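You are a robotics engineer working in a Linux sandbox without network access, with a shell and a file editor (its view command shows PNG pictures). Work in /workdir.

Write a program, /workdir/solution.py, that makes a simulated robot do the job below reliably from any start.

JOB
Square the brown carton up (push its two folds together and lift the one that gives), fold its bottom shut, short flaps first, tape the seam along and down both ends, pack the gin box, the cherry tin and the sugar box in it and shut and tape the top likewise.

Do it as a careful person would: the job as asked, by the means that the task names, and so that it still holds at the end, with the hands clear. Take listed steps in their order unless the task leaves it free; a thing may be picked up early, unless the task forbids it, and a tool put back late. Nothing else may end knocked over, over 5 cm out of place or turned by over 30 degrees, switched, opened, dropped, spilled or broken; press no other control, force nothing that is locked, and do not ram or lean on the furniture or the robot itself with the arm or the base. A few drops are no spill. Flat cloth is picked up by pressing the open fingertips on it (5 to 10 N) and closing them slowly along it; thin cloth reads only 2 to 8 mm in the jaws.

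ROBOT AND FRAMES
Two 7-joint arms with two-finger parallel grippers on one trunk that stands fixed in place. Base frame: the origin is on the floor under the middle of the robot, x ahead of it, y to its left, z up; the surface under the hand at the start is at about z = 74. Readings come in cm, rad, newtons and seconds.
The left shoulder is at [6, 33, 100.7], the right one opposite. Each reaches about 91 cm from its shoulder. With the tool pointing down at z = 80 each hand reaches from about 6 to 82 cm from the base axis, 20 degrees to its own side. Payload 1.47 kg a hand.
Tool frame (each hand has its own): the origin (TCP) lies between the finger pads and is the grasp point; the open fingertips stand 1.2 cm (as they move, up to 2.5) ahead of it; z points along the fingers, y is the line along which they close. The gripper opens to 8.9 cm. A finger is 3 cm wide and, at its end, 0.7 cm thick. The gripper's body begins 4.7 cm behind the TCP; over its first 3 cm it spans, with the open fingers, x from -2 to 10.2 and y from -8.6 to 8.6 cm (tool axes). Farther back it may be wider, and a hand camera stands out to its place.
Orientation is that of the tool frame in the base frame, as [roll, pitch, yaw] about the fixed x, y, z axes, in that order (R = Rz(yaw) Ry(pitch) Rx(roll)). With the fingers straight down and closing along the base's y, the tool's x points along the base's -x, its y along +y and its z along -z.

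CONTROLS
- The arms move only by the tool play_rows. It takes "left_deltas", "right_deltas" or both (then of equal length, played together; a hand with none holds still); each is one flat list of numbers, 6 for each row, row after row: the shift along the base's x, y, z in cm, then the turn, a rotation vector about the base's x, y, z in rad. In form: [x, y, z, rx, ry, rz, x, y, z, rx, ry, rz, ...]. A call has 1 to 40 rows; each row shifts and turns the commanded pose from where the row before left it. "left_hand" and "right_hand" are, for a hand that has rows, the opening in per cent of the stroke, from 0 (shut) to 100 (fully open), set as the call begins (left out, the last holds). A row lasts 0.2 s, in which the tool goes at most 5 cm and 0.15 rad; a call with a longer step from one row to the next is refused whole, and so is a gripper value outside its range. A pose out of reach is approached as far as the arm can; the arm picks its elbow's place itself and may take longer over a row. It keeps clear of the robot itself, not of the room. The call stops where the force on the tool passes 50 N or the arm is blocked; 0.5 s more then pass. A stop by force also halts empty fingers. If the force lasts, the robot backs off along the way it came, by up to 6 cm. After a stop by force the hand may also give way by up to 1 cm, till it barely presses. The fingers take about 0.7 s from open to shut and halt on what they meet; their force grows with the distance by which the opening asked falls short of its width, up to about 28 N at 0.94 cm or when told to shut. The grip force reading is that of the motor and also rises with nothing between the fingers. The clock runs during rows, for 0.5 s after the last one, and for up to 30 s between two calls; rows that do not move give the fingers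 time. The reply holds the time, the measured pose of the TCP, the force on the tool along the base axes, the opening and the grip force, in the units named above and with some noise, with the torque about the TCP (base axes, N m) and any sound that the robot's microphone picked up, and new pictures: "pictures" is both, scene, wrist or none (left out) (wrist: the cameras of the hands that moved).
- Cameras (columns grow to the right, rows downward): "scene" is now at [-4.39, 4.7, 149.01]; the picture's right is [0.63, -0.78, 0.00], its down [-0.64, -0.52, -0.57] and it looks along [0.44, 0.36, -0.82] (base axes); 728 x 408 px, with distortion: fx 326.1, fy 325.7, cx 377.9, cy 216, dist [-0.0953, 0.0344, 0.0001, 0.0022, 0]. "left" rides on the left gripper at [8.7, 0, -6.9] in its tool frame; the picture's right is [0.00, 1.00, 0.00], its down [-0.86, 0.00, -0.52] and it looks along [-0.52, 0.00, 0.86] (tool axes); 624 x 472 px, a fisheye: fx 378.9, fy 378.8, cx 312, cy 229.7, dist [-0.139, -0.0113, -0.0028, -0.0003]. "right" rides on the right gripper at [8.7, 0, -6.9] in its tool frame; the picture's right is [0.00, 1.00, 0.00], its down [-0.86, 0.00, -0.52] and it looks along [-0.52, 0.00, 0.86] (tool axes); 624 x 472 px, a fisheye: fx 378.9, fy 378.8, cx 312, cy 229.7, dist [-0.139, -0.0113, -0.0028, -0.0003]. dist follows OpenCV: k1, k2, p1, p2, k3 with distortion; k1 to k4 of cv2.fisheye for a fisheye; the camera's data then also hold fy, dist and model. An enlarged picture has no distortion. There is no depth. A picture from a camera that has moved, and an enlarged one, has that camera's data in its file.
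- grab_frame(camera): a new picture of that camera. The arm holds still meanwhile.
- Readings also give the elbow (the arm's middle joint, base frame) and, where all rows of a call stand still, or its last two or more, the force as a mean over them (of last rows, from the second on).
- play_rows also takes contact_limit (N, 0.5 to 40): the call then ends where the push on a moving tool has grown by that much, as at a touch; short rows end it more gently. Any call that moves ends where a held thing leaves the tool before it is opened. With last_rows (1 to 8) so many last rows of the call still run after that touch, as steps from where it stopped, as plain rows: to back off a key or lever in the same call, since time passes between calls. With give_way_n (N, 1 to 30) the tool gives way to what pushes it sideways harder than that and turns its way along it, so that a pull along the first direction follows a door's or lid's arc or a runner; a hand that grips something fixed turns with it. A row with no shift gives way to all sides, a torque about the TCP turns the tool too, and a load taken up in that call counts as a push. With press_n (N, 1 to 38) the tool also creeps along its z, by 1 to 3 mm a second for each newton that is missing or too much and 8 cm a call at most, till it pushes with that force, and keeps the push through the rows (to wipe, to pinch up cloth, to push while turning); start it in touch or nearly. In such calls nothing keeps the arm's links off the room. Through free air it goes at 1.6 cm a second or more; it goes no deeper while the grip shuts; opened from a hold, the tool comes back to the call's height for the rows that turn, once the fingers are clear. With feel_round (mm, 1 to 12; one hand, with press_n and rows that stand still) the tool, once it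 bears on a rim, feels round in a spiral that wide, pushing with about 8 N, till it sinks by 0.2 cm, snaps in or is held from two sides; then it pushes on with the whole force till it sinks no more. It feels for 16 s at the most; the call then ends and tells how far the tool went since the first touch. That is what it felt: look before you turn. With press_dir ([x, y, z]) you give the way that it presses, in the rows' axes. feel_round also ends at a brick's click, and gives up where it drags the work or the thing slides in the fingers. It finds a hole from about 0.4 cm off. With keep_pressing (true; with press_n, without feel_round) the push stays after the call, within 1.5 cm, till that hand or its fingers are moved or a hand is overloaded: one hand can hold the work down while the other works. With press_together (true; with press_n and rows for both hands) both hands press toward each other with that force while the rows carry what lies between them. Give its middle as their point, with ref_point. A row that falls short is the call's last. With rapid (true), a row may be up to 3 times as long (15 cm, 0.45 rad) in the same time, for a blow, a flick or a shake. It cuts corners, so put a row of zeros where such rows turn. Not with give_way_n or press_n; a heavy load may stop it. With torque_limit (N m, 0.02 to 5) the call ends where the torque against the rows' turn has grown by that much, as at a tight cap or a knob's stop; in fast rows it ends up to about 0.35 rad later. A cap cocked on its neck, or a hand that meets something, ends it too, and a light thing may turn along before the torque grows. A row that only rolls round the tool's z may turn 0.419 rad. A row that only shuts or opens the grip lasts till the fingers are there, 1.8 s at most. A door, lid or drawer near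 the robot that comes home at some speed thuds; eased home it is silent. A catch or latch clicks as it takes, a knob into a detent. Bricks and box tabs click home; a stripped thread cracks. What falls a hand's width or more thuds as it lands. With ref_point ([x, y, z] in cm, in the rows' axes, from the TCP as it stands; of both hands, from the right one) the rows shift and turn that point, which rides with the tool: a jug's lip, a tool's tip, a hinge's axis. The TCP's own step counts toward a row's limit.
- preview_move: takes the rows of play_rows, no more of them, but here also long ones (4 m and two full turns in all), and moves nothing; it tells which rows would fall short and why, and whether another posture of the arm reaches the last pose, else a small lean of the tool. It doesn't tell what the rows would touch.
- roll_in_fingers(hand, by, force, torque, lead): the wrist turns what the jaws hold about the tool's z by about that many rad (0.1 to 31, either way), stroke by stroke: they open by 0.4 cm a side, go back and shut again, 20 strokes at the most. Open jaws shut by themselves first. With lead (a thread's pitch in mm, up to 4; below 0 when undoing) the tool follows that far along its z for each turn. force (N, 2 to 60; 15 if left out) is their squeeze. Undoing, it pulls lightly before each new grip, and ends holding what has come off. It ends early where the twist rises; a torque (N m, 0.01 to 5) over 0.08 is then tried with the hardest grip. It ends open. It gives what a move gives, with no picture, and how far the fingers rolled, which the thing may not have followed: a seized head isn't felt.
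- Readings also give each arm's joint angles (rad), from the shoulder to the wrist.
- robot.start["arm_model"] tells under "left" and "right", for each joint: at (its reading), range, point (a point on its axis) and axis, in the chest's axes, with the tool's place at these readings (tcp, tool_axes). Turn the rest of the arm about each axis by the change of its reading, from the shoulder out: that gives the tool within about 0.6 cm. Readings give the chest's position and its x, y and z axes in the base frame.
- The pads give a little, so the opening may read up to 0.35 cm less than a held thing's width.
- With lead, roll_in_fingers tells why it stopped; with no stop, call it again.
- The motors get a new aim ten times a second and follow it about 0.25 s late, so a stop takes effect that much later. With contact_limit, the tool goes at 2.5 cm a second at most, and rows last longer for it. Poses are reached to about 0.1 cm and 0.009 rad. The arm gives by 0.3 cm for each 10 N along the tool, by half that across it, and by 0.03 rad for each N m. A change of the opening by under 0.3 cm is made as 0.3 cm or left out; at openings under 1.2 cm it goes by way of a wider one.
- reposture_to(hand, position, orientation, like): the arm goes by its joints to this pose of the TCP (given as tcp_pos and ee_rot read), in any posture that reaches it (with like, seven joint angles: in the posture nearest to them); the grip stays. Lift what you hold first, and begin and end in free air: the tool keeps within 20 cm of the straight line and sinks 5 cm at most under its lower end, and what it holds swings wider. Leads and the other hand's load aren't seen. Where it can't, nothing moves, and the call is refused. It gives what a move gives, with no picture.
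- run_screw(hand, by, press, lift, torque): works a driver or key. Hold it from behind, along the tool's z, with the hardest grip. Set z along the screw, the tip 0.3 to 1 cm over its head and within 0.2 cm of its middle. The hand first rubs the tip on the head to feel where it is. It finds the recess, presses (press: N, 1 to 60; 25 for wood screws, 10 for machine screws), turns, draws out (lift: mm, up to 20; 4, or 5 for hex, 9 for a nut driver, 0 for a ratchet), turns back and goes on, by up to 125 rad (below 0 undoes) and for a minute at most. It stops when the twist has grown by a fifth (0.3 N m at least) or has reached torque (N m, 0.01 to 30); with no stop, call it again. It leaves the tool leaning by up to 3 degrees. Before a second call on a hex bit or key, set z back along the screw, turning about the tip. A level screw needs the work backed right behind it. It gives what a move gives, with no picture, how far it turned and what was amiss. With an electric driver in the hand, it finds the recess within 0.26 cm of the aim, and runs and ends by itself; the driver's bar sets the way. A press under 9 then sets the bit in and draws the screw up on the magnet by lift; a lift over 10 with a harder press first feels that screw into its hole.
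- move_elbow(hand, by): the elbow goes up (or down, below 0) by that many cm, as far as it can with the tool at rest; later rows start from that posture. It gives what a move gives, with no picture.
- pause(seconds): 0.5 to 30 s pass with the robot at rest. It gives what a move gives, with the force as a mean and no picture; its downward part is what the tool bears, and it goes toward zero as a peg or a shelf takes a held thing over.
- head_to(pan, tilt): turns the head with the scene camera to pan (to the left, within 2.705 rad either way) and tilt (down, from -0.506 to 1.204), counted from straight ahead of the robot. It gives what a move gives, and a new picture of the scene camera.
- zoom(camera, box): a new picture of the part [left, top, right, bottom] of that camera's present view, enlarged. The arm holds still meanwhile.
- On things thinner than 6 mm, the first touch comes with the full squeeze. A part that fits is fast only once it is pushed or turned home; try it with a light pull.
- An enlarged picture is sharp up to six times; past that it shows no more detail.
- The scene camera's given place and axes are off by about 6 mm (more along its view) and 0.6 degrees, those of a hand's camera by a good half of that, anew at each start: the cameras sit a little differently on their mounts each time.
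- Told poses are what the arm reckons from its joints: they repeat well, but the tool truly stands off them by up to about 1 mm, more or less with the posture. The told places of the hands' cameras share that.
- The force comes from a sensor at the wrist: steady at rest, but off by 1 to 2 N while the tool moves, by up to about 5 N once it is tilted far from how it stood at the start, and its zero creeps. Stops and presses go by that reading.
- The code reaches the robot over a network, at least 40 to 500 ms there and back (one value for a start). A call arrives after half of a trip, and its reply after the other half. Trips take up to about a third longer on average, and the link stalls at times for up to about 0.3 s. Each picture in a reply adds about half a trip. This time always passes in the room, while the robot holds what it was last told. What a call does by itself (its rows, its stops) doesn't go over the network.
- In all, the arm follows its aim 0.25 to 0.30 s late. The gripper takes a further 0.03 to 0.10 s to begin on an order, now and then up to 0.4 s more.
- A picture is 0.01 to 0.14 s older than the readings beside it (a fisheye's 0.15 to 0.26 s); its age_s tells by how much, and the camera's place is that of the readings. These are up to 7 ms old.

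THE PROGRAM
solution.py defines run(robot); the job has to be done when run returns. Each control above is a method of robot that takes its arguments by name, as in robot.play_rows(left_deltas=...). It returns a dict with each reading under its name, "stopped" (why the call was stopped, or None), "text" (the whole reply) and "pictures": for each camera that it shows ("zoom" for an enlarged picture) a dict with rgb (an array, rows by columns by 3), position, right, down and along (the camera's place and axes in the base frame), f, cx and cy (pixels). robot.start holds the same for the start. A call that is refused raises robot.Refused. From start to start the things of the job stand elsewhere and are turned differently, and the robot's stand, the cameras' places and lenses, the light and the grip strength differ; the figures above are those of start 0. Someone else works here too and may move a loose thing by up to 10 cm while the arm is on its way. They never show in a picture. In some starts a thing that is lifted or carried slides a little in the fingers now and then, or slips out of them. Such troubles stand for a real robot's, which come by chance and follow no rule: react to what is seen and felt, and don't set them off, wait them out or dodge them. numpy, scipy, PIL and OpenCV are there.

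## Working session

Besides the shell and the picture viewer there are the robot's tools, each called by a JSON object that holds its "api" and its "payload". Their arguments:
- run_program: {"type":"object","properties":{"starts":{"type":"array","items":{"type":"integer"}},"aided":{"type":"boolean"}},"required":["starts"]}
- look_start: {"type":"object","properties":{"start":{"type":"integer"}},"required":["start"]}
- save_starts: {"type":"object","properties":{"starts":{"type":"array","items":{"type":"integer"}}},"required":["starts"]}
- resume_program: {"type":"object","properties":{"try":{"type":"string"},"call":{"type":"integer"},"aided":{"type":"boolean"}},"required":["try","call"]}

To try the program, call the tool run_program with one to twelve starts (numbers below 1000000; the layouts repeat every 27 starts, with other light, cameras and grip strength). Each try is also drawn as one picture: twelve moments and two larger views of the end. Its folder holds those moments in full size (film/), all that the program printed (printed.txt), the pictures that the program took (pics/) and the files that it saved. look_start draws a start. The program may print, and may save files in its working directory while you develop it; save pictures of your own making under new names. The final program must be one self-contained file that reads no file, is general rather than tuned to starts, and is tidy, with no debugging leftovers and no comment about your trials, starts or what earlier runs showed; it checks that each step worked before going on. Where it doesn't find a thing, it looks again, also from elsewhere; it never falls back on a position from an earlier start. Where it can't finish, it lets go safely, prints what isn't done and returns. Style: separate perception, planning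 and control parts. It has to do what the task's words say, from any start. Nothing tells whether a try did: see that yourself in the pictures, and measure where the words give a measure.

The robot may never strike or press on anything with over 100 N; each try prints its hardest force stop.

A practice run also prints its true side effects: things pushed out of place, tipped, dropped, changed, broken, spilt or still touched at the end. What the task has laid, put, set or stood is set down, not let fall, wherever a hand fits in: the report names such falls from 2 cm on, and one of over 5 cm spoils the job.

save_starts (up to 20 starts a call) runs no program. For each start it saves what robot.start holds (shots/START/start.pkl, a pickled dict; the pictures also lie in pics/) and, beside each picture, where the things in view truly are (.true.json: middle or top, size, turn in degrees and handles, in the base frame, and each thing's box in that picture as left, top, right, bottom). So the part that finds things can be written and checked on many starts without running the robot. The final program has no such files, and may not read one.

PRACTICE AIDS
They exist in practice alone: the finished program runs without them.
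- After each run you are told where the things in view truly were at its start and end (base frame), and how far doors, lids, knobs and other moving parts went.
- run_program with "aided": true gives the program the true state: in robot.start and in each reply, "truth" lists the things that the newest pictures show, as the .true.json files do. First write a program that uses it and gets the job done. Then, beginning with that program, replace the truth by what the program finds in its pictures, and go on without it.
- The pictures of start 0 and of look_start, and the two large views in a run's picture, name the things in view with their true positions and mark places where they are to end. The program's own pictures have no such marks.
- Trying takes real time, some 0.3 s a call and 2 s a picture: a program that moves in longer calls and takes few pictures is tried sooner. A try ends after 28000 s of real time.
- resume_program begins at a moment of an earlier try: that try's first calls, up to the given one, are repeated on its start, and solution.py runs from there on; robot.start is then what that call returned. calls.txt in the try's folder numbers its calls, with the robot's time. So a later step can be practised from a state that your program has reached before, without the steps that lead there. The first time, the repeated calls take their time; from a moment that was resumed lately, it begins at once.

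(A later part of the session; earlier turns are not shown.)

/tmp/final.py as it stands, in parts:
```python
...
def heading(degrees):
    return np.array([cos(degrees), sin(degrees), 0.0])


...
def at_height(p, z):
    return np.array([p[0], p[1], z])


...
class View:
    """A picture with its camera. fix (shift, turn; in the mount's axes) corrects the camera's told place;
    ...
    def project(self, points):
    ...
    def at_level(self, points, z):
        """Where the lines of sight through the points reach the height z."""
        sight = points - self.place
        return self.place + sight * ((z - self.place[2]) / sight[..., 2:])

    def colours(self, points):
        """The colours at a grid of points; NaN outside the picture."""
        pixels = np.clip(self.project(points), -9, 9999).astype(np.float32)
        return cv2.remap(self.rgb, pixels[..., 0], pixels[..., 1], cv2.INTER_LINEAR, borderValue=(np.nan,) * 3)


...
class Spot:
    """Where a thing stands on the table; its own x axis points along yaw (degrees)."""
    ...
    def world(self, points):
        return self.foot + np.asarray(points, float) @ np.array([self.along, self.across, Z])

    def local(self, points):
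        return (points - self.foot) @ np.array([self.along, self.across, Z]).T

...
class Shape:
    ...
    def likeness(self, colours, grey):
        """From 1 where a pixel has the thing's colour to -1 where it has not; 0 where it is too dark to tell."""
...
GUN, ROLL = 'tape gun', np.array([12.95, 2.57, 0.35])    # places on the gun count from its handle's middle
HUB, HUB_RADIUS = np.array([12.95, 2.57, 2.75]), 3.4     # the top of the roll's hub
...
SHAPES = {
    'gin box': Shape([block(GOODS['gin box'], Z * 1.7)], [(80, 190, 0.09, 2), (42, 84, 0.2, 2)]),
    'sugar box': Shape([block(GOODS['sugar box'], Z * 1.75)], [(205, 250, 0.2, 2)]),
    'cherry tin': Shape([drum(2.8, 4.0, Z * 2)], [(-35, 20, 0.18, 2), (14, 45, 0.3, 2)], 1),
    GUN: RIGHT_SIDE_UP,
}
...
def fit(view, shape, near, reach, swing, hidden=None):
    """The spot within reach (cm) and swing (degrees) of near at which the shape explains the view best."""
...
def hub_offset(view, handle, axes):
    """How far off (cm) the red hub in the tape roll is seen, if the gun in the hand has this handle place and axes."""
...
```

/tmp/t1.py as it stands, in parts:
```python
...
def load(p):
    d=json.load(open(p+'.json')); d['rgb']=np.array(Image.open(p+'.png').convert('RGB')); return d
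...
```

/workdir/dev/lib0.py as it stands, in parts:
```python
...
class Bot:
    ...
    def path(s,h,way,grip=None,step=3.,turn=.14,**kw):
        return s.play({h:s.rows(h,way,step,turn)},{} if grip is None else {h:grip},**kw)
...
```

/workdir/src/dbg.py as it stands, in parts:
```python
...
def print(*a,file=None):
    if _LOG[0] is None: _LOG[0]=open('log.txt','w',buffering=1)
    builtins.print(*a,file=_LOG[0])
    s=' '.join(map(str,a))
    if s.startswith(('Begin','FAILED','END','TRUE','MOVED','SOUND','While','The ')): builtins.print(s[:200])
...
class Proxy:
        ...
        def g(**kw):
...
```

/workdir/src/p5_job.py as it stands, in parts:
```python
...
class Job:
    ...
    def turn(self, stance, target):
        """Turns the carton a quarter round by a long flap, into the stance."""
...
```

View /workdir/runs/070_start56/pics/134_right.png

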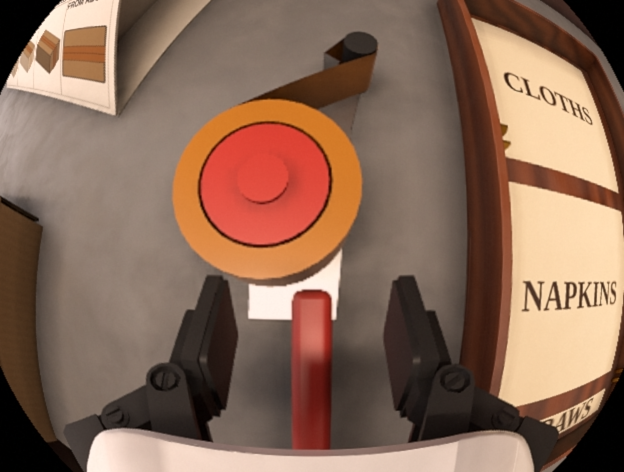

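```bash
cd /workdir; for d in runs/069_* runs/070_*; do echo -n "$d: "; grep -h "^sight tape" $d/log.txt | awk '{printf "%s %s %s|%s %s %s q%s h%s   ", $4,$5,$6,$7,$8,$9,$10,$11}' | cut -c1-170; echo; done; ls runs/070_start56/pics/134*; python3 -c "
import json;print(json.load(open('/workdir/runs/070_start56/pics/134_right.json')))"
```

```text
runs/069_start39: (49.0 -23.4 -6.3)|(48.8 -23.5 -5.9) q0.95 h0.05   (49.0 -23.4 -6.3)|(49.3 -23.3 -6.5) q0.95 h0.05   (49.3 -23.3 -6.5)|(49.3 -23.3 -6.5) q0.95 h0.05   (49.0 -23.4 -6.3)|(4

runs/069_start40: (52.5 -23.3 -1.9)|(52.5 -23.5 -1.6) q0.89 h0.05   (52.5 -23.3 -1.9)|(53.0 -23.6 -1.5) q0.9 h0.05   (53.0 -23.6 -1.5)|(53.0 -23.7 -1.6) q0.89 h0.05   (52.5 -23.3 -1.9)|(52

runs/069_start41: (61.4 -24.4 13.3)|(61.6 -24.6 13.1) q0.87 h0.05   (61.4 -24.4 13.3)|(63.1 -24.2 13.7) q0.89 h0.03   (63.1 -24.2 13.7)|(63.0 -24.2 13.6) q0.87 h0.05   (63.0 -24.2 13.6)|(6

runs/069_start42: (66.9 -26.4 -0.7)|(66.6 -26.3 -0.6) q0.96 h0.05   (66.9 -26.4 -0.7)|(67.1 -26.5 -0.5) q0.96 h0.04   (67.1 -26.5 -0.5)|(67.1 -26.4 -0.3) q0.96 h0.05   (66.9 -26.4 -0.7)|(6

runs/069_start43: (52.6 -19.0 -9.2)|(52.2 -19.2 -8.8) q0.96 h0.05   (52.6 -19.0 -9.2)|(53.0 -19.0 -8.9) q0.95 h0.04   (53.0 -19.0 -8.9)|(53.0 -18.9 -8.8) q0.95 h0.05   (52.6 -19.0 -9.2)|(5

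runs/069_start44: (49.6 -22.5 3.4)|(49.7 -22.7 3.4) q0.92 h0.05   (49.6 -22.5 3.4)|(50.7 -22.6 3.4) q0.91 h0.04   (50.7 -22.6 3.4)|(50.6 -22.6 3.3) q0.92 h0.05   (50.6 -22.6 3.3)|(50.1 -27

runs/069_start45: (38.4 -9.3 -18.2)|(38.3 -9.4 -18.4) q0.87 h0.05   (38.4 -9.3 -18.2)|(38.8 -9.3 -18.3) q0.86 h0.04   (38.8 -9.3 -18.3)|(38.8 -9.3 -18.4) q0.86 h0.05   (38.4 -9.3 -18.2)|(3

runs/069_start46: (55.7 -22.4 -11.5)|(55.6 -22.7 -11.3) q0.94 h0.05   (55.7 -22.4 -11.5)|(55.7 -22.7 -10.7) q0.94 h0.04   (55.7 -22.7 -10.7)|(55.7 -22.8 -10.7) q0.95 h0.05   (55.7 -22.4 -1

runs/069_start47: (52.5 -23.1 -1.8)|(52.4 -23.2 -1.9) q0.94 h0.05   (52.5 -23.1 -1.8)|(52.6 -22.8 -2.0) q0.94 h0.04   (52.6 -22.8 -2.0)|(52.6 -22.8 -2.0) q0.94 h0.05   (52.5 -23.1 -1.8)|(5

runs/069_start48: (44.6 -21.5 14.6)|(44.3 -21.6 14.8) q0.91 h0.05   (44.6 -21.5 14.6)|(44.8 -21.8 14.6) q0.92 h0.05   (44.8 -21.8 14.6)|(44.8 -21.8 14.7) q0.93 h0.05   (44.6 -21.5 14.6)|(4

runs/069_start49: (64.4 -29.7 15.2)|(64.1 -29.9 14.9) q0.93 h0.05   (64.4 -29.7 15.2)|(64.7 -29.8 15.5) q0.94 h0.04   (64.7 -29.8 15.5)|(64.7 -29.8 15.5) q0.94 h0.05   (64.4 -29.7 15.2)|(6

runs/069_start50: (55.7 -21.7 -6.1)|(55.7 -21.6 -6.0) q0.94 h0.05   (55.7 -21.7 -6.1)|(56.0 -21.7 -6.4) q0.94 h0.05   (56.0 -21.7 -6.4)|(56.0 -21.7 -6.4) q0.94 h0.05   (55.7 -21.7 -6.1)|(5

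runs/070_start51: (49.0 -21.6 -10.5)|(48.9 -21.6 -10.6) q0.93 h0.05   (49.0 -21.6 -10.5)|(49.2 -21.9 -10.2) q0.94 h0.05   (49.2 -21.9 -10.2)|(49.2 -22.0 -10.3) q0.93 h0.05   (49.0 -21.6 -1

runs/070_start52: (64.0 -25.0 -4.4)|(63.9 -25.0 -4.3) q0.93 h0.05   (64.0 -25.0 -4.4)|(61.2 -25.8 -16.4) q0.0 h1.0   (64.5 -29.0 8.7)|(61.6 -29.9 -3.3) q0.0 h1.0   (65.1 -29.0 9.2)|(62.2 -

runs/070_start53: (47.5 -23.3 -1.5)|(47.4 -23.4 -1.6) q0.91 h0.05   (47.5 -23.3 -1.5)|(47.8 -23.4 -1.6) q0.91 h0.04   (47.8 -23.4 -1.6)|(47.8 -23.4 -1.3) q0.91 h0.05   (47.5 -23.3 -1.5)|(4

runs/070_start54: (44.1 -12.5 -10.4)|(43.7 -12.7 -10.0) q0.95 h0.05   (44.1 -12.5 -10.4)|(44.2 -12.6 -10.3) q0.95 h0.04   (44.2 -12.6 -10.3)|(44.2 -12.6 -10.3) q0.95 h0.05   (44.1 -12.5 -1

runs/070_start55: (52.7 -25.8 0.0)|(52.9 -25.9 0.3) q0.89 h0.04   (52.7 -25.8 0.0)|(53.0 -26.0 0.1) q0.89 h0.04   (53.0 -26.0 0.1)|(53.0 -26.0 -0.2) q0.89 h0.05   (52.7 -25.8 0.0)|(52.9 -2

runs/070_start56: (52.2 -28.7 5.7)|(52.8 -28.5 5.3) q0.81 h0.05   (52.8 -28.5 5.3)|(53.0 -28.5 5.2) q0.8 h0.06   (51.7 -24.7 10.1)|(52.3 -24.5 9.8) q0.8 h0.05   (51.8 -24.7 9.9)|(52.4 -24.

runs/070_start57: (63.6 -19.4 -2.6)|(63.2 -19.4 -2.5) q0.96 h0.05   (63.6 -19.4 -2.6)|(63.9 -19.3 -2.3) q0.94 h0.04   (63.9 -19.3 -2.3)|(63.7 -19.4 -2.3) q0.95 h0.05   (63.6 -19.4 -2.6)|(6

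runs/070_start58: (54.1 -23.8 10.5)|(54.0 -23.6 9.8) q0.91 h0.05   (54.1 -23.8 10.5)|(54.6 -23.7 9.7) q0.92 h0.04   (54.6 -23.7 9.7)|(54.5 -23.7 9.7) q0.91 h0.05   (54.1 -23.8 10.5)|(54.3 

runs/070_start59: (57.4 -24.8 -17.3)|(57.4 -24.7 -17.3) q0.94 h0.05   (57.4 -24.8 -17.3)|(57.5 -25.1 -16.9) q0.94 h0.05   (57.5 -25.1 -16.9)|(57.5 -25.1 -16.9) q0.94 h0.05   (57.4 -24.8 -1

runs/070_start60: (49.8 -31.1 11.4)|(49.5 -31.0 11.1) q0.92 h0.05   (49.8 -31.1 11.4)|(50.1 -31.0 11.2) q0.94 h0.04   (50.1 -31.0 11.2)|(50.1 -31.1 11.1) q0.93 h0.05   (49.8 -31.1 11.4)|(5

runs/070_start61: (57.4 -28.3 -1.5)|(57.5 -28.1 -1.7) q0.89 h0.04   (57.4 -28.3 -1.5)|(57.7 -28.2 -2.1) q0.89 h0.04   (57.7 -28.2 -2.1)|(57.7 -28.1 -2.1) q0.9 h0.04   (57.4 -28.3 -1.5)|(64

runs/070_start62: (58.0 -25.0 -9.1)|(58.2 -24.9 -9.1) q0.86 h0.05   (58.0 -25.0 -9.1)|(58.5 -24.8 -9.4) q0.87 h0.04   (58.5 -24.8 -9.4)|(58.4 -24.7 -9.2) q0.86 h0.05   (58.0 -25.0 -9.1)|(5

runs/070_start56/pics/134_right.json
runs/070_start56/pics/134_right.png
{'position': [57.92, -28.09, 97.34], 'right': [0.0967, -0.9953, -0.0027], 'down': [-0.9666, -0.0933, -0.2388], 'along': [0.2373, 0.0257, -0.9711], 'f': 378.9, 'cx': 312.0, 'cy': 229.7, 'fy': 378.8, 'dist': [-0.139, -0.0113, -0.0028, -0.0003], 'model': 'fisheye', 'age_s': 0.207}
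```

```bash
cd /workdir; cat > dev/gunfit.py <<'EOF'
import sys, json, pickle, numpy as np, cv2
from builtins import print
src=''.join(open(f'/workdir/src/{n}.py').read() for n in ('p0_base','p1_see'))
log=lambda *a:None
exec(src)
from PIL import Image
def load(run,name):
    d=json.load(open(f'{run}/pics/{name}.json')); d['rgb']=np.array(Image.open(f'{run}/pics/{name}.png').convert('RGB')); return d
def view_of(run,name,cam):
    ck=pickle.load(open(f'{run}/ck0.pkl','rb')); return View(load(run,name),ck['fix'][cam],ck['room'][:2]),ck
def overlay(v,shape,spots):
    like=shape.likeness(v.rgb,v.grey); im=np.dstack([(like*127+128)]*3).astype(np.uint8).copy()
    im2=v.rgb.astype(np.uint8).copy()
    for s,c in zip(spots,[(255,0,0),(0,200,0),(0,0,255)]):
        for part in shape.parts:
            h=cv2.convexHull((v.project(s.world(part))*16).round().astype(np.int32))
            for i in (im,im2): cv2.polylines(i,[h],True,c,1,cv2.LINE_AA,4)
    return np.hstack([im2,im])
if __name__=='__main__':
    run,name=sys.argv[1:3]; v,ck=view_of(run,name,'right'); e=Spot(*ck['things'][GUN])
    m=fit(v,SHAPES[GUN],e,3,12); print(v.grey,e,m.spot,m.quality)
    Image.fromarray(overlay(v,SHAPES[GUN],[m.spot,e])).save('/workdir/pics/a.png')
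EOF
python3 dev/gunfit.py runs/070_start56 134_right
```

```text
[134.33536 116.36835 104.29668] Spot(x=np.float64(52.165567020167195), y=np.float64(-28.66957701696594), yaw=np.float64(5.700931919261405)) Spot(x=np.float64(52.846240362915005), y=np.float64(-28.543473700696765), yaw=np.float64(5.267260064921494)) 0.8114494988434849
```

View /workdir/pics/a.png

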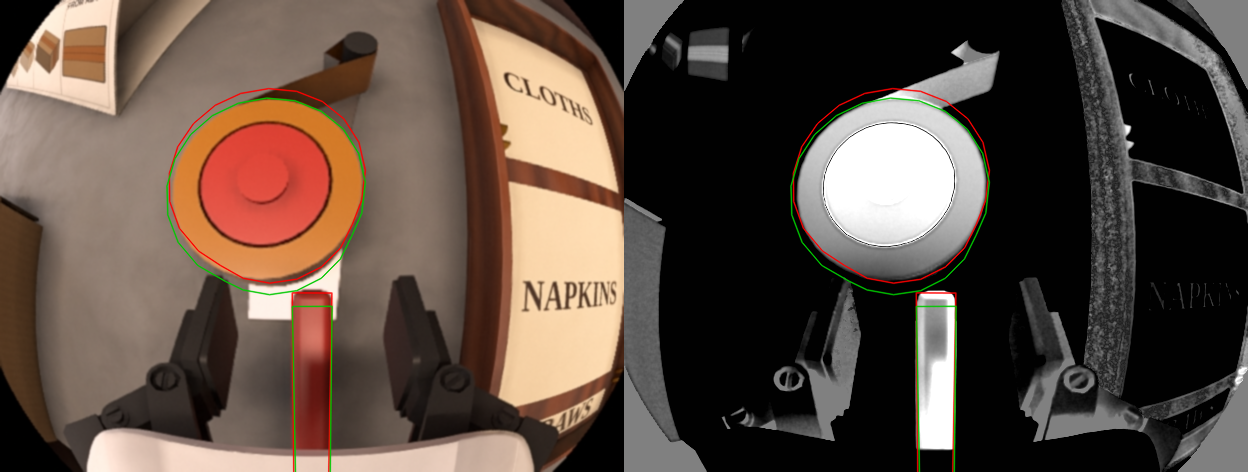

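```bash
cd /workdir; cat > dev/gunfit2.py <<'EOF'
exec(open('/workdir/dev/gunfit.py').read().split("if __name__")[0])
import glob,os
def hub2(view, gun):
    rims = np.array([[HUB + Z*2.9 + heading(angle) * (HUB_RADIUS + off) for angle in range(0, 360, 10)] for off in (-0.9, -0.3, 0.3, 0.9)])
    def contrast(o):
        red, green, blue = np.moveaxis(view.colours(gun.world(rims + (o[0],o[1],0))), -1, 0)
        y=(green-blue)/(red+5); return np.nansum(y[2:]-y[:2])
    r=optimize.minimize(lambda o:-contrast(o),np.zeros(2),method='Nelder-Mead',options=dict(initial_simplex=0.4*np.eye(3,2),xatol=0.02))
    return r.x
np.set_printoptions(precision=2,suppress=True)
for run in sorted(glob.glob('/workdir/runs/069_*')+glob.glob('/workdir/runs/070_*')):
    ck=pickle.load(open(f'{run}/ck5.pkl','rb')); 
    names=sorted(os.path.basename(f)[:-4] for f in glob.glob(run+'/pics/*_right.png'))
    name=[n for n in names if int(n[:-6])>60][0]
    v,ck=view_of(run,name,'right'); e=Spot(*ck['things'][GUN]); m=fit(v,SHAPES[GUN],e,3,12)
    L=open(run+'/log.txt').read().split('\n')
    seat=[l for l in L if l.startswith('seat')][:1]; sl=[l for l in L if 'slip h' in l][:1]
    print(run[-7:],name,'fit-head',e.local(m.spot.foot)[:2],'hub2',hub2(v,m.spot),'hub3',hub_offset(v,m.spot.world(Z*2.9),turn(Z,m.spot.yaw)),seat and seat[0][:28],sl and sl[0][:32])
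EOF
python3 dev/gunfit2.py; grep -n "GRASP" src/p3_plan.py | head -5
```

```text
start39 157_right fit-head [-0.21 -0.13] hub2 [0.13 0.03] hub3 [-0.72 -0.19  1.51] seat [-0.54 -0.03  0.37] [-0   slip h [ 0.15  0.08 -0.09] abo
start40 135_right fit-head [-0.01 -0.17] hub2 [-0.3   0.05] hub3 [-0.64 -0.21  0.93] seat [-0.4  -0.13 -0.51] [ 0   slip h [ 0.04 -0.02 -0.06] abo
start41 139_right fit-head [ 0.15 -0.16] hub2 [-0.26  0.03] hub3 [-0.67 -0.14  1.16] seat [-0.31 -0.04 -0.24] [ 0   slip h [ 0.05  0.04 -0.18] abo
start42 148_right fit-head [-0.35  0.16] hub2 [ 0.22 -0.01] hub3 [-0.86 -0.18  1.75] seat [-0.64  0.15  0.42] [ 0   slip h [ 0.08  0.11 -0.16] abo
start43 137_right fit-head [-0.42 -0.21] hub2 [0.18 0.07] hub3 [-0.75 -0.16  1.58] seat [-0.78  0.06  0.47] [ 0   slip h [ 0.08  0.01 -0.1 ] abo
start44 135_right fit-head [ 0.09 -0.17] hub2 [-0.25 -0.01] hub3 [-0.74 -0.2   1.36] seat [-0.15 -0.1   0.11] [-0   slip h [ 0.03 -0.02 -0.1 ] abo
start45 135_right fit-head [-0.06 -0.17] hub2 [-0.36  0.07] hub3 [-0.69 -0.16  0.75] seat [-0.55 -0.19 -0.57] [-0   slip h [-0.16 -0.01 -0.41] abo
start46 135_right fit-head [-0.01 -0.32] hub2 [-0.2   0.03] hub3 [-0.56 -0.09  1.14] seat [-0.49 -0.09  0.01] [ 0   slip h [ 0.14  0.08 -0.16] abo
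start47 137_right fit-head [-0.04 -0.06] hub2 [-0.19  0.01] hub3 [-0.62 -0.17  1.27] seat [-0.5  -0.05  0.27] [-0   slip h [ 0.03  0.03 -0.06] abo
start48 143_right fit-head [-0.3 -0. ] hub2 [-0.27  0.04] hub3 [-0.68 -0.17  1.22] seat [-0.72 -0.12  0.09] [-0   slip h [ 0.17  0.   -0.04] abo
start49 137_right fit-head [-0.27 -0.12] hub2 [ 0.18 -0.1 ] hub3 [-0.74 -0.21  1.5 ] seat [-0.4  -0.02  0.2 ] [-0   slip h [ 0.15 -0.06 -0.16] abo
start50 139_right fit-head [-0.08  0.09] hub2 [-0.18  0.  ] hub3 [-0.62 -0.14  1.29] seat [-0.54  0.01 -0.12] [ 0   slip h [ 0.18 -0.02 -0.15] abo
start51 114_right fit-head [-0.12 -0.09] hub2 [-0.19  0.02] hub3 [-0.73 -0.21  1.4 ] seat [-0.72 -0.16 -0.11] [0.   slip h [ 0.16  0.08 -0.1 ] abo
start52 119_right fit-head [-0.11  0.01] hub2 [-0.2   0.02] hub3 [-0.61 -0.16  1.18] seat [-0.3   0.16 -0.05] [-0   slip h [ 0.12  0.09 -0.12] abo
start53 140_right fit-head [-0.07 -0.1 ] hub2 [-0.22 -0.01] hub3 [-0.6  -0.18  1.1 ] seat [-0.53 -0.02 -0.09] [ 0   slip h [-0.09 -0.01 -0.19] abo
start54 143_right fit-head [-0.31 -0.23] hub2 [0.16 0.02] hub3 [-0.74 -0.19  1.53] seat [-0.71 -0.2   0.54] [-0   slip h [ 0.01  0.02 -0.09] abo
start55 134_right fit-head [ 0.2  -0.14] hub2 [-0.28 -0.03] hub3 [-0.64 -0.22  0.95] seat [-0.33  0.14 -0.44] [ 0   slip h [ 0.05  0.01 -0.1 ] abo
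start56 134_right fit-head [0.69 0.06] hub2 [-0.48 -0.08] hub3 [-0.65 -0.11  0.37] [] []
start57 134_right fit-head [-0.36 -0.  ] hub2 [0.19 0.08] hub3 [-0.94 -0.18  1.81] seat [-0.95  0.03  0.73] [-0   slip h [ 0.08  0.14 -0.02] abo
start58 133_right fit-head [0.   0.24] hub2 [-0.26 -0.  ] hub3 [-0.67 -0.18  1.18] seat [-0.26  0.04  0.03] [ 0   slip h [ 0.06  0.05 -0.15] abo
start59 154_right fit-head [-0.09  0.07] hub2 [-0.19 -0.01] hub3 [-0.62 -0.2   1.26] seat [-0.42  0.   -0.11] [ 0   slip h [-0.04 -0.02 -0.12] abo
start60 154_right fit-head [-0.21  0.13] hub2 [ 0.13 -0.  ] hub3 [-0.71 -0.16  1.4 ] seat [-0.44 -0.04  0.22] [-0   slip h [ 0.15  0.01 -0.06] abo
start61 135_right fit-head [0.07 0.17] hub2 [-0.26 -0.03] hub3 [-0.71 -0.17  1.07] seat [-0.24  0.14 -0.13] [-0   slip h [-0.04  0.02 -0.02] abo
start62 132_right fit-head [0.23 0.13] hub2 [-0.24 -0.02] hub3 [-0.6  -0.18  0.88] seat [-0.6  -0.08 -0.42] [ 0   slip h [-0.15 -0.03 -0.59] abo
270:GRASP, GRASP_AXES = np.array([4.4, 0, -0.2]), frame((1, 0, -1), (1, 0, 1))    # the hand, from the gun's handle
271:GUN_LOAD = Load([((centre - GRASP) @ GRASP_AXES, radius)
272:                 for centre, radius in (((13, 2.6, 0), 5.5), ((22, -2.5, 0), 3.5))], Z @ GRASP_AXES)
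290:    return roller - sag + axes @ (GRASP - ROLLER), axes @ GRASP_AXES
332:        axes = np.column_stack([gun.along, gun.across, Z]) @ GRASP_AXES
```

```bash
cd /workdir; cat > dev/gunfit2.py <<'EOF'
exec(open('/workdir/dev/gunfit.py').read().split("if __name__")[0])
import glob,os
def ring(view, gun, z=5.65):
    radii=np.arange(2.0,4.8,0.02); dirs=np.array([heading(a) for a in range(0,360,10)])
    pts=gun.world(at_height(HUB,z)+dirs[:,None]*radii[None,:,None])
    red=view.colours(pts)[...,0]
    r=radii[np.argmin(ndimage.gaussian_filter1d(red,3,axis=1)-ndimage.gaussian_filter1d(red,15,axis=1),1)]
    A=np.c_[dirs[:,:2],np.ones(36)]; x=np.linalg.lstsq(A,r,rcond=None)[0]
    return x,np.std(r-A@x)
np.set_printoptions(precision=2,suppress=True)
out=[]
for run in sorted(glob.glob('/workdir/runs/069_*')+glob.glob('/workdir/runs/070_*')):
    names=sorted(os.path.basename(f)[:-4] for f in glob.glob(run+'/pics/*_right.png'))
    name=[n for n in names if int(n[:-6])>60][0]
    v,ck=view_of(run,name,'right'); e=Spot(*ck['things'][GUN]); m=fit(v,SHAPES[GUN],e,3,12)
    L=open(run+'/log.txt').read().split('\n')
    sl=[l for l in L if 'slip h' in l][:1]
    x,s=ring(v,m.spot); print(run[-7:],name,'fit-head',e.local(m.spot.foot)[:2],'ring',x,round(s,3),'ring-head',ring(v,e)[0][:2],sl and sl[0][:32])
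EOF
python3 dev/gunfit2.py; ls runs/070_start56/*.txt; tail -n 30 runs/070_start56/printed.txt | cut -c1-200
```

```text
start39 157_right fit-head [-0.21 -0.13] ring [-0.2   0.01  3.68] 0.012 ring-head [-0.43 -0.03]   slip h [ 0.15  0.08 -0.09] abo
start40 135_right fit-head [-0.01 -0.17] ring [-0.35 -0.04  3.53] 0.011 ring-head [-0.38 -0.15]   slip h [ 0.04 -0.02 -0.06] abo
start41 139_right fit-head [ 0.15 -0.16] ring [-0.29  0.03  3.6 ] 0.008 ring-head [-0.13 -0.18]   slip h [ 0.05  0.04 -0.18] abo
start42 148_right fit-head [-0.35  0.16] ring [-0.24  0.07  3.74] 0.01 ring-head [-0.59  0.25]   slip h [ 0.08  0.11 -0.16] abo
start43 137_right fit-head [-0.42 -0.21] ring [-0.2   0.02  3.71] 0.008 ring-head [-0.64 -0.09]   slip h [ 0.08  0.01 -0.1 ] abo
start44 135_right fit-head [ 0.09 -0.17] ring [-0.25 -0.01  3.64] 0.007 ring-head [-0.16 -0.17]   slip h [ 0.03 -0.02 -0.1 ] abo
start45 135_right fit-head [-0.06 -0.17] ring [-0.15 -0.04  3.64] 0.428 ring-head [-0.28 -0.27]   slip h [-0.16 -0.01 -0.41] abo
start46 135_right fit-head [-0.01 -0.32] ring [-0.21  0.02  3.63] 0.009 ring-head [-0.23 -0.26]   slip h [ 0.14  0.08 -0.16] abo
start47 137_right fit-head [-0.04 -0.06] ring [-0.19  0.01  3.64] 0.007 ring-head [-0.24 -0.08]   slip h [ 0.03  0.03 -0.06] abo
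start48 143_right fit-head [-0.3 -0. ] ring [-0.27  0.03  3.63] 0.009 ring-head [-0.49  0.07]   slip h [ 0.17  0.   -0.04] abo
start49 137_right fit-head [-0.27 -0.12] ring [-0.21  0.06  3.67] 0.007 ring-head [-0.47 -0.14]   slip h [ 0.15 -0.06 -0.16] abo
start50 139_right fit-head [-0.08  0.09] ring [-0.2   0.    3.63] 0.008 ring-head [-0.28  0.11]   slip h [ 0.18 -0.02 -0.15] abo
start51 114_right fit-head [-0.12 -0.09] ring [-0.21  0.01  3.61] 0.009 ring-head [-0.33 -0.09]   slip h [ 0.16  0.08 -0.1 ] abo
start52 119_right fit-head [-0.11  0.01] ring [-0.23  0.    3.6 ] 0.008 ring-head [-0.35  0.04]   slip h [ 0.12  0.09 -0.12] abo
start53 140_right fit-head [-0.07 -0.1 ] ring [-0.24 -0.03  3.61] 0.007 ring-head [-0.3  -0.16]   slip h [-0.09 -0.01 -0.19] abo
start54 143_right fit-head [-0.31 -0.23] ring [-0.19  0.02  3.69] 0.007 ring-head [-0.53 -0.11]   slip h [ 0.01  0.02 -0.09] abo
start55 134_right fit-head [ 0.2  -0.14] ring [-0.34 -0.03  3.56] 0.011 ring-head [-0.16 -0.13]   slip h [ 0.05  0.01 -0.1 ] abo
start56 134_right fit-head [0.69 0.06] ring [-0.09 -0.23  3.68] 0.536 ring-head [ 0.15 -0.1 ] []
start57 134_right fit-head [-0.36 -0.  ] ring [-0.26  0.07  3.76] 0.01 ring-head [-0.63  0.09]   slip h [ 0.08  0.14 -0.02] abo
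start58 133_right fit-head [0.   0.24] ring [-0.29 -0.    3.61] 0.009 ring-head [-0.25  0.09]   slip h [ 0.06  0.05 -0.15] abo
start59 154_right fit-head [-0.09  0.07] ring [-0.2  -0.01  3.62] 0.009 ring-head [-0.3   0.06]   slip h [-0.04 -0.02 -0.12] abo
start60 154_right fit-head [-0.21  0.13] ring [-0.25  0.06  3.67] 0.01 ring-head [-0.45  0.13]   slip h [ 0.15  0.01 -0.06] abo
start61 135_right fit-head [0.07 0.17] ring [-0.3  -0.04  3.58] 0.01 ring-head [-0.21  0.09]   slip h [-0.04  0.02 -0.02] abo
start62 132_right fit-head [0.23 0.13] ring [-0.32 -0.06  3.55] 0.01 ring-head [-0.08  0.06]   slip h [-0.15 -0.03 -0.59] abo
runs/070_start56/calls.txt
runs/070_start56/log.txt
runs/070_start56/printed.txt
Beginning a step anew: something is in the way of a hand.
Beginning a step anew: something is in the way of a hand.
TRUE MOVE 137 red tape gun [ 61.1 -25.1  76.9] [ 60.5 -21.2  77.1] 10.0 1
Beginning a step anew: something is in the way of a hand.
Beginning a step anew: something is in the way of a hand.
Beginning a step anew: something is in the way of a hand.
Beginning a step anew: something is in the way of a hand.
FAILED in 6 tape
END after 6 tape call 252 real 848
```

```bash
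cd /workdir; cat > dev/gunfit2.py <<'EOF'
exec(open('/workdir/dev/gunfit.py').read().split("if __name__")[0])
import glob,os
def hub_spot(view,gun):
    axes=turn(Z,gun.yaw); hub=gun.world(Z*2.9+HUB)
    return view.at_level(hub+axes@hub_offset(view,gun.world(Z*2.9),axes),hub[2])-hub
def ring(view, gun, z=5.65):
    radii=np.arange(3.0,4.3,0.02); dirs=np.array([heading(a) for a in range(0,360,10)])
    pts=gun.world(at_height(HUB,z)+dirs[:,None]*radii[None,:,None])
    red=view.colours(pts)[...,0]
    r=radii[np.argmin(red,1)]
    A=np.c_[dirs[:,:2],np.ones(36)]; x=np.linalg.lstsq(A,r,rcond=None)[0]
    return x,np.std(r-A@x)
np.set_printoptions(precision=2,suppress=True)
out=[]
for run in sorted(glob.glob('/workdir/runs/069_*')+glob.glob('/workdir/runs/070_*')):
    names=sorted(os.path.basename(f)[:-4] for f in glob.glob(run+'/pics/*_right.png'))
    name=[n for n in names if int(n[:-6])>60][0]
    v,ck=view_of(run,name,'right'); e=Spot(*ck['things'][GUN]); m=fit(v,SHAPES[GUN],e,3,12)
    L=open(run+'/log.txt').read().split('\n')
    sl=[l for l in L if 'slip h' in l][:1]
    d=hub_spot(v,m.spot); g=Spot(m.spot.x+d[0],m.spot.y+d[1],m.spot.yaw)
    x,s=ring(v,g); print(run[-7:],'fit-head',e.local(m.spot.foot)[:2],'hub-fit',m.spot.local(g.foot)[:2],'ring',x,round(s,3),'hub-head',e.local(g.foot)[:2],sl and sl[0][:32], ck['fix']['right'][:3])
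EOF
python3 dev/gunfit2.py
```

```text
start39 fit-head [-0.21 -0.13] hub-fit [-0.15  0.05] ring [-0.05 -0.04  3.69] 0.015 hub-head [-0.36 -0.08]   slip h [ 0.15  0.08 -0.09] abo [ 0.25 -0.08 -0.02]
start40 fit-head [-0.01 -0.17] hub-fit [-0.29 -0.08] ring [-0.05  0.03  3.54] 0.012 hub-head [-0.3  -0.25]   slip h [ 0.04 -0.02 -0.06] abo [ 0.12 -0.3  -0.1 ]
start41 fit-head [ 0.15 -0.16] hub-fit [-0.21 -0.  ] ring [-0.08  0.03  3.6 ] 0.014 hub-head [-0.05 -0.16]   slip h [ 0.05  0.04 -0.18] abo [-0.13 -0.02 -0.01]
start42 fit-head [-0.35  0.16] hub-fit [-0.18  0.1 ] ring [-0.06 -0.03  3.75] 0.013 hub-head [-0.53  0.26]   slip h [ 0.08  0.11 -0.16] abo [0.16 0.28 0.15]
start43 fit-head [-0.42 -0.21] hub-fit [-0.14  0.05] ring [-0.06 -0.02  3.72] 0.013 hub-head [-0.56 -0.16]   slip h [ 0.08  0.01 -0.1 ] abo [-0.03  0.25  0.04]
start44 fit-head [ 0.09 -0.17] hub-fit [-0.19 -0.01] ring [-0.06  0.01  3.65] 0.013 hub-head [-0.1  -0.17]   slip h [ 0.03 -0.02 -0.1 ] abo [0.2  0.14 0.03]
start45 fit-head [-0.06 -0.17] hub-fit [-0.4  -0.07] ring [-0.02  0.03  3.51] 0.012 hub-head [-0.46 -0.23]   slip h [-0.16 -0.01 -0.41] abo [-0.08  0.15  0.05]
start46 fit-head [-0.01 -0.32] hub-fit [-0.11  0.04] ring [-0.1  -0.02  3.63] 0.013 hub-head [-0.12 -0.28]   slip h [ 0.14  0.08 -0.16] abo [-0.08 -0.03 -0.02]
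start47 fit-head [-0.04 -0.06] hub-fit [-0.12  0.01] ring [-0.07 -0.    3.65] 0.014 hub-head [-0.16 -0.05]   slip h [ 0.03  0.03 -0.06] abo [ 0.15 -0.07 -0.06]
start48 fit-head [-0.3 -0. ] hub-fit [-0.21  0.  ] ring [-0.06  0.03  3.63] 0.013 hub-head [-0.51 -0.  ]   slip h [ 0.17  0.   -0.04] abo [-0.04  0.16  0.05]
start49 fit-head [-0.27 -0.12] hub-fit [-0.16 -0.  ] ring [-0.05  0.06  3.68] 0.014 hub-head [-0.43 -0.12]   slip h [ 0.15 -0.06 -0.16] abo [ 0.01 -0.   -0.06]
start50 fit-head [-0.08  0.09] hub-fit [-0.13  0.06] ring [-0.07 -0.06  3.64] 0.012 hub-head [-0.2   0.14]   slip h [ 0.18 -0.02 -0.15] abo [ 0.09 -0.17 -0.01]
start51 fit-head [-0.12 -0.09] hub-fit [-0.2  -0.01] ring [-0.01  0.03  3.61] 0.012 hub-head [-0.32 -0.1 ]   slip h [ 0.16  0.08 -0.1 ] abo [-0.   -0.1  -0.02]
start52 fit-head [-0.11  0.01] hub-fit [-0.17  0.01] ring [-0.06 -0.01  3.6 ] 0.014 hub-head [-0.28  0.02]   slip h [ 0.12  0.09 -0.12] abo [ 0.09 -0.26 -0.08]
start53 fit-head [-0.07 -0.1 ] hub-fit [-0.16 -0.03] ring [-0.08  0.01  3.61] 0.011 hub-head [-0.23 -0.13]   slip h [-0.09 -0.01 -0.19] abo [0.06 0.15 0.05]
start54 fit-head [-0.31 -0.23] hub-fit [-0.15  0.02] ring [-0.04 -0.    3.7 ] 0.013 hub-head [-0.46 -0.21]   slip h [ 0.01  0.02 -0.09] abo [0.   0.14 0.05]
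start55 fit-head [ 0.2  -0.14] hub-fit [-0.25 -0.08] ring [-0.09  0.05  3.57] 0.012 hub-head [-0.05 -0.23]   slip h [ 0.05  0.01 -0.1 ] abo [ 0.3  -0.06 -0.01]
start56 fit-head [0.69 0.06] hub-fit [-0.5  -0.06] ring [-0.05 -0.    3.45] 0.011 hub-head [0.19 0.  ] [] [ 0.04 -0.26 -0.07]
start57 fit-head [-0.36 -0.  ] hub-fit [-0.23  0.07] ring [-0.04 -0.    3.77] 0.011 hub-head [-0.59  0.07]   slip h [ 0.08  0.14 -0.02] abo [-0.17  0.25  0.09]
start58 fit-head [0.   0.24] hub-fit [-0.21  0.02] ring [-0.07 -0.03  3.62] 0.011 hub-head [-0.21  0.27]   slip h [ 0.06  0.05 -0.15] abo [0.42 0.   0.04]
start59 fit-head [-0.09  0.07] hub-fit [-0.14 -0.01] ring [-0.06 -0.    3.62] 0.012 hub-head [-0.24  0.06]   slip h [-0.04 -0.02 -0.12] abo [ 0.13 -0.14 -0.03]
start60 fit-head [-0.21  0.13] hub-fit [-0.17  0.06] ring [-0.07 -0.01  3.68] 0.013 hub-head [-0.38  0.2 ]   slip h [ 0.15  0.01 -0.06] abo [ 0.11 -0.03 -0.  ]
start61 fit-head [0.07 0.17] hub-fit [-0.27 -0.  ] ring [-0.02 -0.03  3.58] 0.011 hub-head [-0.2   0.17]   slip h [-0.04  0.02 -0.02] abo [0.02 0.23 0.09]
start62 fit-head [0.23 0.13] hub-fit [-0.24 -0.04] ring [-0.07 -0.02  3.55] 0.012 hub-head [-0.01  0.09]   slip h [-0.15 -0.03 -0.59] abo [0.29 0.12 0.05]
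```

```bash
cd /workdir; ls shots | tr '\n' ' '; python3 - <<'EOF'
import json,glob,numpy as np
for f in sorted(glob.glob('/workdir/shots/*/pics/*.true.json')):
    d=json.load(open(f)); d=d if isinstance(d,list) else d.get('things',d)
    for t in d:
        if 'gun' in t['name']: print(f.split('/')[3],t.get('size'),t['centre'],round(np.linalg.norm(np.array(t['centre'])-t['handles'][0]),2))
EOF
for s in 069_start42 069_start43 070_start57 069_start40 069_start45 070_start62; do echo $s; grep -m14 "  roll" runs/$s/log.txt | sed -n '3p;14p' | cut -c1-120; done
```

```text
0 1 10 11 12 13 14 15 16 17 18 19 2 20 21 22 23 24 25 26 27 28 29 3 4 5 6 7 8 9 0 [30.7, 12.5, 5.8] [53.2, -12.4, 76.9] 9.5
0 [30.7, 12.5, 5.8] [53.2, -12.4, 76.9] 9.5
0 [30.7, 12.5, 5.8] [53.2, -12.4, 76.9] 9.5
1 [30.7, 12.5, 5.8] [61.9, -24.2, 76.9] 9.45
1 [30.7, 12.5, 5.8] [61.9, -24.2, 76.9] 9.45
1 [30.7, 12.5, 5.8] [61.9, -24.2, 76.9] 9.45
10 [30.7, 12.5, 5.8] [61.7, -21.8, 76.9] 9.6
10 [30.7, 12.5, 5.8] [61.7, -21.8, 76.9] 9.6
10 [30.7, 12.5, 5.8] [61.7, -21.8, 76.9] 9.6
12 [30.7, 12.5, 5.8] [58.4, -22.8, 76.9] 9.52
12 [30.7, 12.5, 5.8] [58.4, -22.8, 76.9] 9.52
12 [30.7, 12.5, 5.8] [58.4, -22.8, 76.9] 9.52
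13 [30.7, 12.5, 5.8] [61.7, -21.8, 76.9] 9.6
13 [30.7, 12.5, 5.8] [61.7, -21.8, 76.9] 9.6
13 [30.7, 12.5, 5.8] [61.7, -21.8, 76.9] 9.6
14 [30.7, 12.5, 5.8] [69.9, -20.8, 76.9] 9.49
14 [30.7, 12.5, 5.8] [69.9, -20.8, 76.9] 9.49
14 [30.7, 12.5, 5.8] [69.9, -20.8, 76.9] 9.49
16 [30.7, 12.5, 5.8] [61.6, -19.0, 76.9] 9.5
16 [30.7, 12.5, 5.8] [61.6, -19.0, 76.9] 9.5
16 [30.7, 12.5, 5.8] [61.6, -19.0, 76.9] 9.5
17 [30.7, 12.5, 5.8] [58.6, -20.3, 76.9] 9.58
17 [30.7, 12.5, 5.8] [58.6, -20.3, 76.9] 9.58
17 [30.7, 12.5, 5.8] [58.6, -20.3, 76.9] 9.58
18 [30.7, 12.5, 5.8] [47.4, -10.4, 76.9] 9.49
18 [30.7, 12.5, 5.8] [47.4, -10.4, 76.9] 9.49
18 [30.7, 12.5, 5.8] [47.4, -10.4, 76.9] 9.49
19 [30.7, 12.5, 5.8] [65.2, -22.7, 76.9] 9.5
19 [30.7, 12.5, 5.8] [65.2, -22.7, 76.9] 9.5
19 [30.7, 12.5, 5.8] [65.2, -22.7, 76.9] 9.5
2 [30.7, 12.5, 5.8] [61.3, -26.1, 76.9] 9.53
2 [30.7, 12.5, 5.8] [61.3, -26.1, 76.9] 9.53
2 [30.7, 12.5, 5.8] [61.3, -26.1, 76.9] 9.53
20 [30.7, 12.5, 5.8] [61.7, -21.8, 76.9] 9.6
20 [30.7, 12.5, 5.8] [61.7, -21.8, 76.9] 9.6
20 [30.7, 12.5, 5.8] [61.7, -21.8, 76.9] 9.6
21 [30.7, 12.5, 5.8] [52.9, -17.4, 76.9] 9.53
21 [30.7, 12.5, 5.8] [52.9, -17.4, 76.9] 9.53
21 [30.7, 12.5, 5.8] [52.9, -17.4, 76.9] 9.53
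22 [30.7, 12.5, 5.8] [72.5, -25.6, 76.9] 9.53
22 [30.7, 12.5, 5.8] [72.5, -25.6, 76.9] 9.53
22 [30.7, 12.5, 5.8] [72.5, -25.6, 76.9] 9.53
23 [30.7, 12.5, 5.8] [65.0, -20.9, 76.9] 9.53
23 [30.7, 12.5, 5.8] [65.0, -20.9, 76.9] 9.53
23 [30.7, 12.5, 5.8] [65.0, -20.9, 76.9] 9.53
24 [30.7, 12.5, 5.8] [58.4, -21.5, 76.9] 9.5
24 [30.7, 12.5, 5.8] [58.4, -21.5, 76.9] 9.5
24 [30.7, 12.5, 5.8] [58.4, -21.5, 76.9] 9.5
25 [30.7, 12.5, 5.8] [73.2, -24.2, 76.9] 9.55
25 [30.7, 12.5, 5.8] [73.2, -24.2, 76.9] 9.55
25 [30.7, 12.5, 5.8] [73.2, -24.2, 76.9] 9.55
26 [30.7, 12.5, 5.8] [56.7, -21.8, 76.9] 9.5
26 [30.7, 12.5, 5.8] [56.7, -21.8, 76.9] 9.5
26 [30.7, 12.5, 5.8] [56.7, -21.8, 76.9] 9.5
27 [30.7, 12.5, 5.8] [53.2, -12.4, 76.9] 9.5
27 [30.7, 12.5, 5.8] [53.2, -12.4, 76.9] 9.5
27 [30.7, 12.5, 5.8] [53.2, -12.4, 76.9] 9.5
28 [30.7, 12.5, 5.8] [61.9, -24.3, 76.9] 9.55
28 [30.7, 12.5, 5.8] [61.9, -24.3, 76.9] 9.55
28 [30.7, 12.5, 5.8] [61.9, -24.3, 76.9] 9.55
29 [30.7, 12.5, 5.8] [61.3, -26.1, 76.9] 9.56
29 [30.7, 12.5, 5.8] [61.3, -26.1, 76.9] 9.56
29 [30.7, 12.5, 5.8] [61.3, -26.1, 76.9] 9.56
4 [30.7, 12.5, 5.8] [62.7, -20.4, 76.9] 9.49
4 [30.7, 12.5, 5.8] [62.7, -20.4, 76.9] 9.49
4 [30.7, 12.5, 5.8] [62.7, -20.4, 76.9] 9.49
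5 [30.7, 12.5, 5.8] [66.6, -25.7, 76.9] 9.46
5 [30.7, 12.5, 5.8] [66.6, -25.7, 76.9] 9.46
5 [30.7, 12.5, 5.8] [66.6, -25.7, 76.9] 9.46
6 [30.7, 12.5, 5.8] [58.2, -27.5, 76.9] 9.47
6 [30.7, 12.5, 5.8] [58.2, -27.5, 76.9] 9.47
6 [30.7, 12.5, 5.8] [58.2, -27.5, 76.9] 9.47
8 [30.7, 12.5, 5.8] [67.2, -24.7, 76.9] 9.5
8 [30.7, 12.5, 5.8] [67.2, -24.7, 76.9] 9.5
8 [30.7, 12.5, 5.8] [67.2, -24.7, 76.9] 9.5
069_start42
  roll [71.77 -3.49 89.38] 7 F [ 3.8 -0.6 -0.5] err [-0.3   0.05  0.  ] heard: rip
  roll [57.58 -1.15 92.38] 32 F [0.36 0.11 4.02] err [-0.48  0.08  0.09]
069_start43
  roll [63.29  6.28 86.98] 7 F [ 3.7 -0.2  0.6] err [-0.49 -0.01  0.  ]
  roll [57.41  6.2  92.38] 12 F [ 1.09 -0.02  8.03] err [-0.74 -0.01 -0.05] heard: rip
070_start57
  roll [63.73  5.75 87.58] 7 F [5.1 0.  0.2] err [-0.49  0.    0.  ] heard: rip
  roll [44.35  5.75 92.38] 44 F [-0.46  0.48  5.61] err [-0.68  0.   -0.04]
069_start40
  roll [62.86  6.19 89.38] 7 F [ 4.1 -0.4 -0.3] err [-0.23 -0.01  0.  ] heard: rip
  roll [48.48  5.83 92.38] 32 F [-0.05  0.66  6.09] err [-0.49 -0.01 -0.15]
069_start45
  roll [58.91 10.4  89.38] 7 F [ 4.3 -0.2 -0.5] err [-0.3   0.01  0.  ] heard: rip
  roll [39.53 10.94 92.38] 44 F [0.59 0.01 5.6 ] err [-0.36  0.01 -0.17] heard: rip, rip
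070_start62
  roll [71.91 -6.06 89.38] 7 F [ 4.2 -1.6 -0.7] err [-0.31  0.09  0.  ] heard: rip
  roll [53.37 -0.43 92.38] 44 F [ 0.13 -0.22  6.27] err [-0.42  0.13 -0.08] heard: rip, rip
```

```bash
cd /workdir; cat > dev/gunfit3.py <<'EOF'
exec(open('/workdir/dev/gunfit.py').read().split("if __name__")[0])
import glob,os
def hub_offset(view, handle, axes):
    rims = np.array([[HUB + heading(angle) * (3.63 + off) for angle in range(0, 360, 10)]
                     for off in (-0.7, -0.3, -0.1, 0.1, 0.3, 0.7)])
    def contrast(offset):
        red, green, blue = np.moveaxis(view.colours(handle + (rims + offset) @ axes.T), -1, 0)
        yellow = (green - blue) / (red + 5)
        return np.nansum(yellow[3:] - yellow[:3])
    rough = max((np.array([x, 0, z]) for x in np.arange(-3, 3.1, 0.5) for z in np.arange(-5, 2.1, 0.5)), key=contrast)
    return optimize.minimize(lambda offset: -contrast(offset), rough, method='Nelder-Mead',
                             options=dict(initial_simplex=rough + 0.4 * np.eye(4, 3), xatol=0.01)).x
np.set_printoptions(precision=2,suppress=True,linewidth=200)
for run in sorted(glob.glob('/workdir/runs/069_*')+glob.glob('/workdir/runs/070_*')):
    names=sorted(os.path.basename(f)[:-4] for f in glob.glob(run+'/pics/*_right.png'))
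    o=[]
    for name in names[1:3]+[n for n in names if int(n[:-6])>60][:1]:
        ck=pickle.load(open(f'{run}/ck0.pkl','rb')); v=View(load(run,name),np.zeros(6),ck['room'][:2]); e=Spot(*ck['things'][GUN]); m=fit(v,SHAPES[GUN],e,3,12)
        ax=turn(Z,m.spot.yaw); off=hub_offset(v,m.spot.world(Z*2.9),ax); p=m.spot.world(Z*2.9+HUB+off)
        t=e.world(Z*2.9+HUB)
        o+=[(p-t)@v.axes]
        if run.endswith('39'): print('   hub in cam',(t-v.place)@v.axes)
    print(run[-7:],*o)
EOF
python3 dev/gunfit3.py; grep -n "def look_pose" -A16 src/p3_plan.py
```

```text
   hub in cam [ 7.25 -8.79 30.11]
   hub in cam [-7.31 -7.61 30.78]
   hub in cam [-2.67 -2.8  19.3 ]
start39 [-0.62  0.23 -0.35] [-0.11  0.17 -0.34] [-0.27  0.55 -0.24]
start40 [-0.41  0.19  0.53] [0.22 0.39 0.65] [-0.08  0.68  0.66]
start41 [-0.07  0.03  0.  ] [ 0.61 -0.2   0.19] [0.32 0.11 0.21]
start42 [-0.95 -0.65 -0.8 ] [ 0.5   0.01 -0.65] [-0.37  0.3  -0.79]
start43 [-0.4  -0.34 -0.55] [ 0.58 -0.24 -0.49] [ 0.16  0.34 -0.53]
start44 [-0.43 -0.19  0.04] [-0.03 -0.39 -0.15] [-0.09 -0.03 -0.06]
start45 [ 0.05 -0.53  0.43] [ 0.66 -0.28  0.69] [0.28 0.18 0.57]
start46 [-0.12 -0.08 -0.04] [0.51 0.03 0.11] [0.36 0.25 0.07]
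start47 [-0.41  0.05  0.01] [ 0.1   0.09 -0.05] [-0.12  0.32  0.03]
start48 [-0.04 -0.29 -0.29] [ 0.61  0.27 -0.02] [-0.06  0.35 -0.1 ]
start49 [-0.54  0.14 -0.3 ] [ 0.64 -0.02 -0.3 ] [ 0.14  0.48 -0.2 ]
start50 [-0.5   0.1  -0.11] [0.25 0.31 0.06] [-0.24  0.49  0.02]
start51 [-0.04  0.02  0.17] [0.23 0.19 0.14] [0.06 0.43 0.17]
start52 [-0.59  0.41  0.15] [0.16 0.18 0.39] [-0.2   0.64  0.25]
start53 [-0.31 -0.34  0.02] [ 0.29 -0.36  0.07] [0.04 0.07 0.09]
start54 [-0.16 -0.21 -0.5 ] [ 0.48 -0.1  -0.38] [ 0.14  0.36 -0.4 ]
start55 [-0.7  -0.02  0.24] [-0.22 -0.15  0.35] [-0.34  0.17  0.38]
start56 [-0.01 -0.04  1.09] [-0.04  0.07  1.19] [-0.1   0.04  1.26]
start57 [-0.31 -0.26 -0.97] [ 0.83 -0.2  -0.51] [ 0.22  0.38 -0.83]
start58 [-0.84 -0.07 -0.04] [-0.43 -0.08  0.04] [-0.66  0.22  0.06]
start59 [-0.39 -0.01  0.09] [0.08 0.31 0.09] [-0.24  0.46  0.11]
start60 [-0.42 -0.   -0.39] [ 0.17  0.21 -0.25] [-0.25  0.48 -0.27]
start61 [-0.27 -0.46 -0.08] [ 0.26 -0.58  0.33] [-0.17 -0.14  0.19]
start62 [-0.64 -0.57  0.18] [-0.22 -0.18  0.27] [-0.51 -0.13  0.37]
113:def look_pose(points, room, bearing_of_camera, obstacles):
114-    x, y, _ = np.mean(points, 0)
115-    height = max(29, 10 + max(bulk.top for bulk in obstacles))
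116-    return np.array([np.clip(x, 35, 55), min(y, room.left - 16), TABLE + height]), frame(-Z, heading(bearing_of_camera))
117-
118-
119-def plan_slide(spot, target, pitch):
120-    """Both hands press on the flat carton and slide it to the target."""
121-    def pose(hand, at, height):
122-        return stand(at.world((-2, 14 * SIDES[hand], height)), frame(pointing(at, hand, 8, pitch), at.along))
123-    return dict(over=both(lambda hand, _: pose(hand, spot, 14), [0]),
124-                near=both(lambda hand, _: pose(hand, spot, 5), [0]),
125-                down=both(lambda hand, _: pose(hand, spot, 1.4), [0]),
126-                slide=both(lambda hand, share: pose(hand, spot.toward(target, share), 1.0), (0.25, 0.5, 0.75, 1)),
127-                up=both(lambda hand, _: pose(hand, target, 14), [0]))
128-
129-
```

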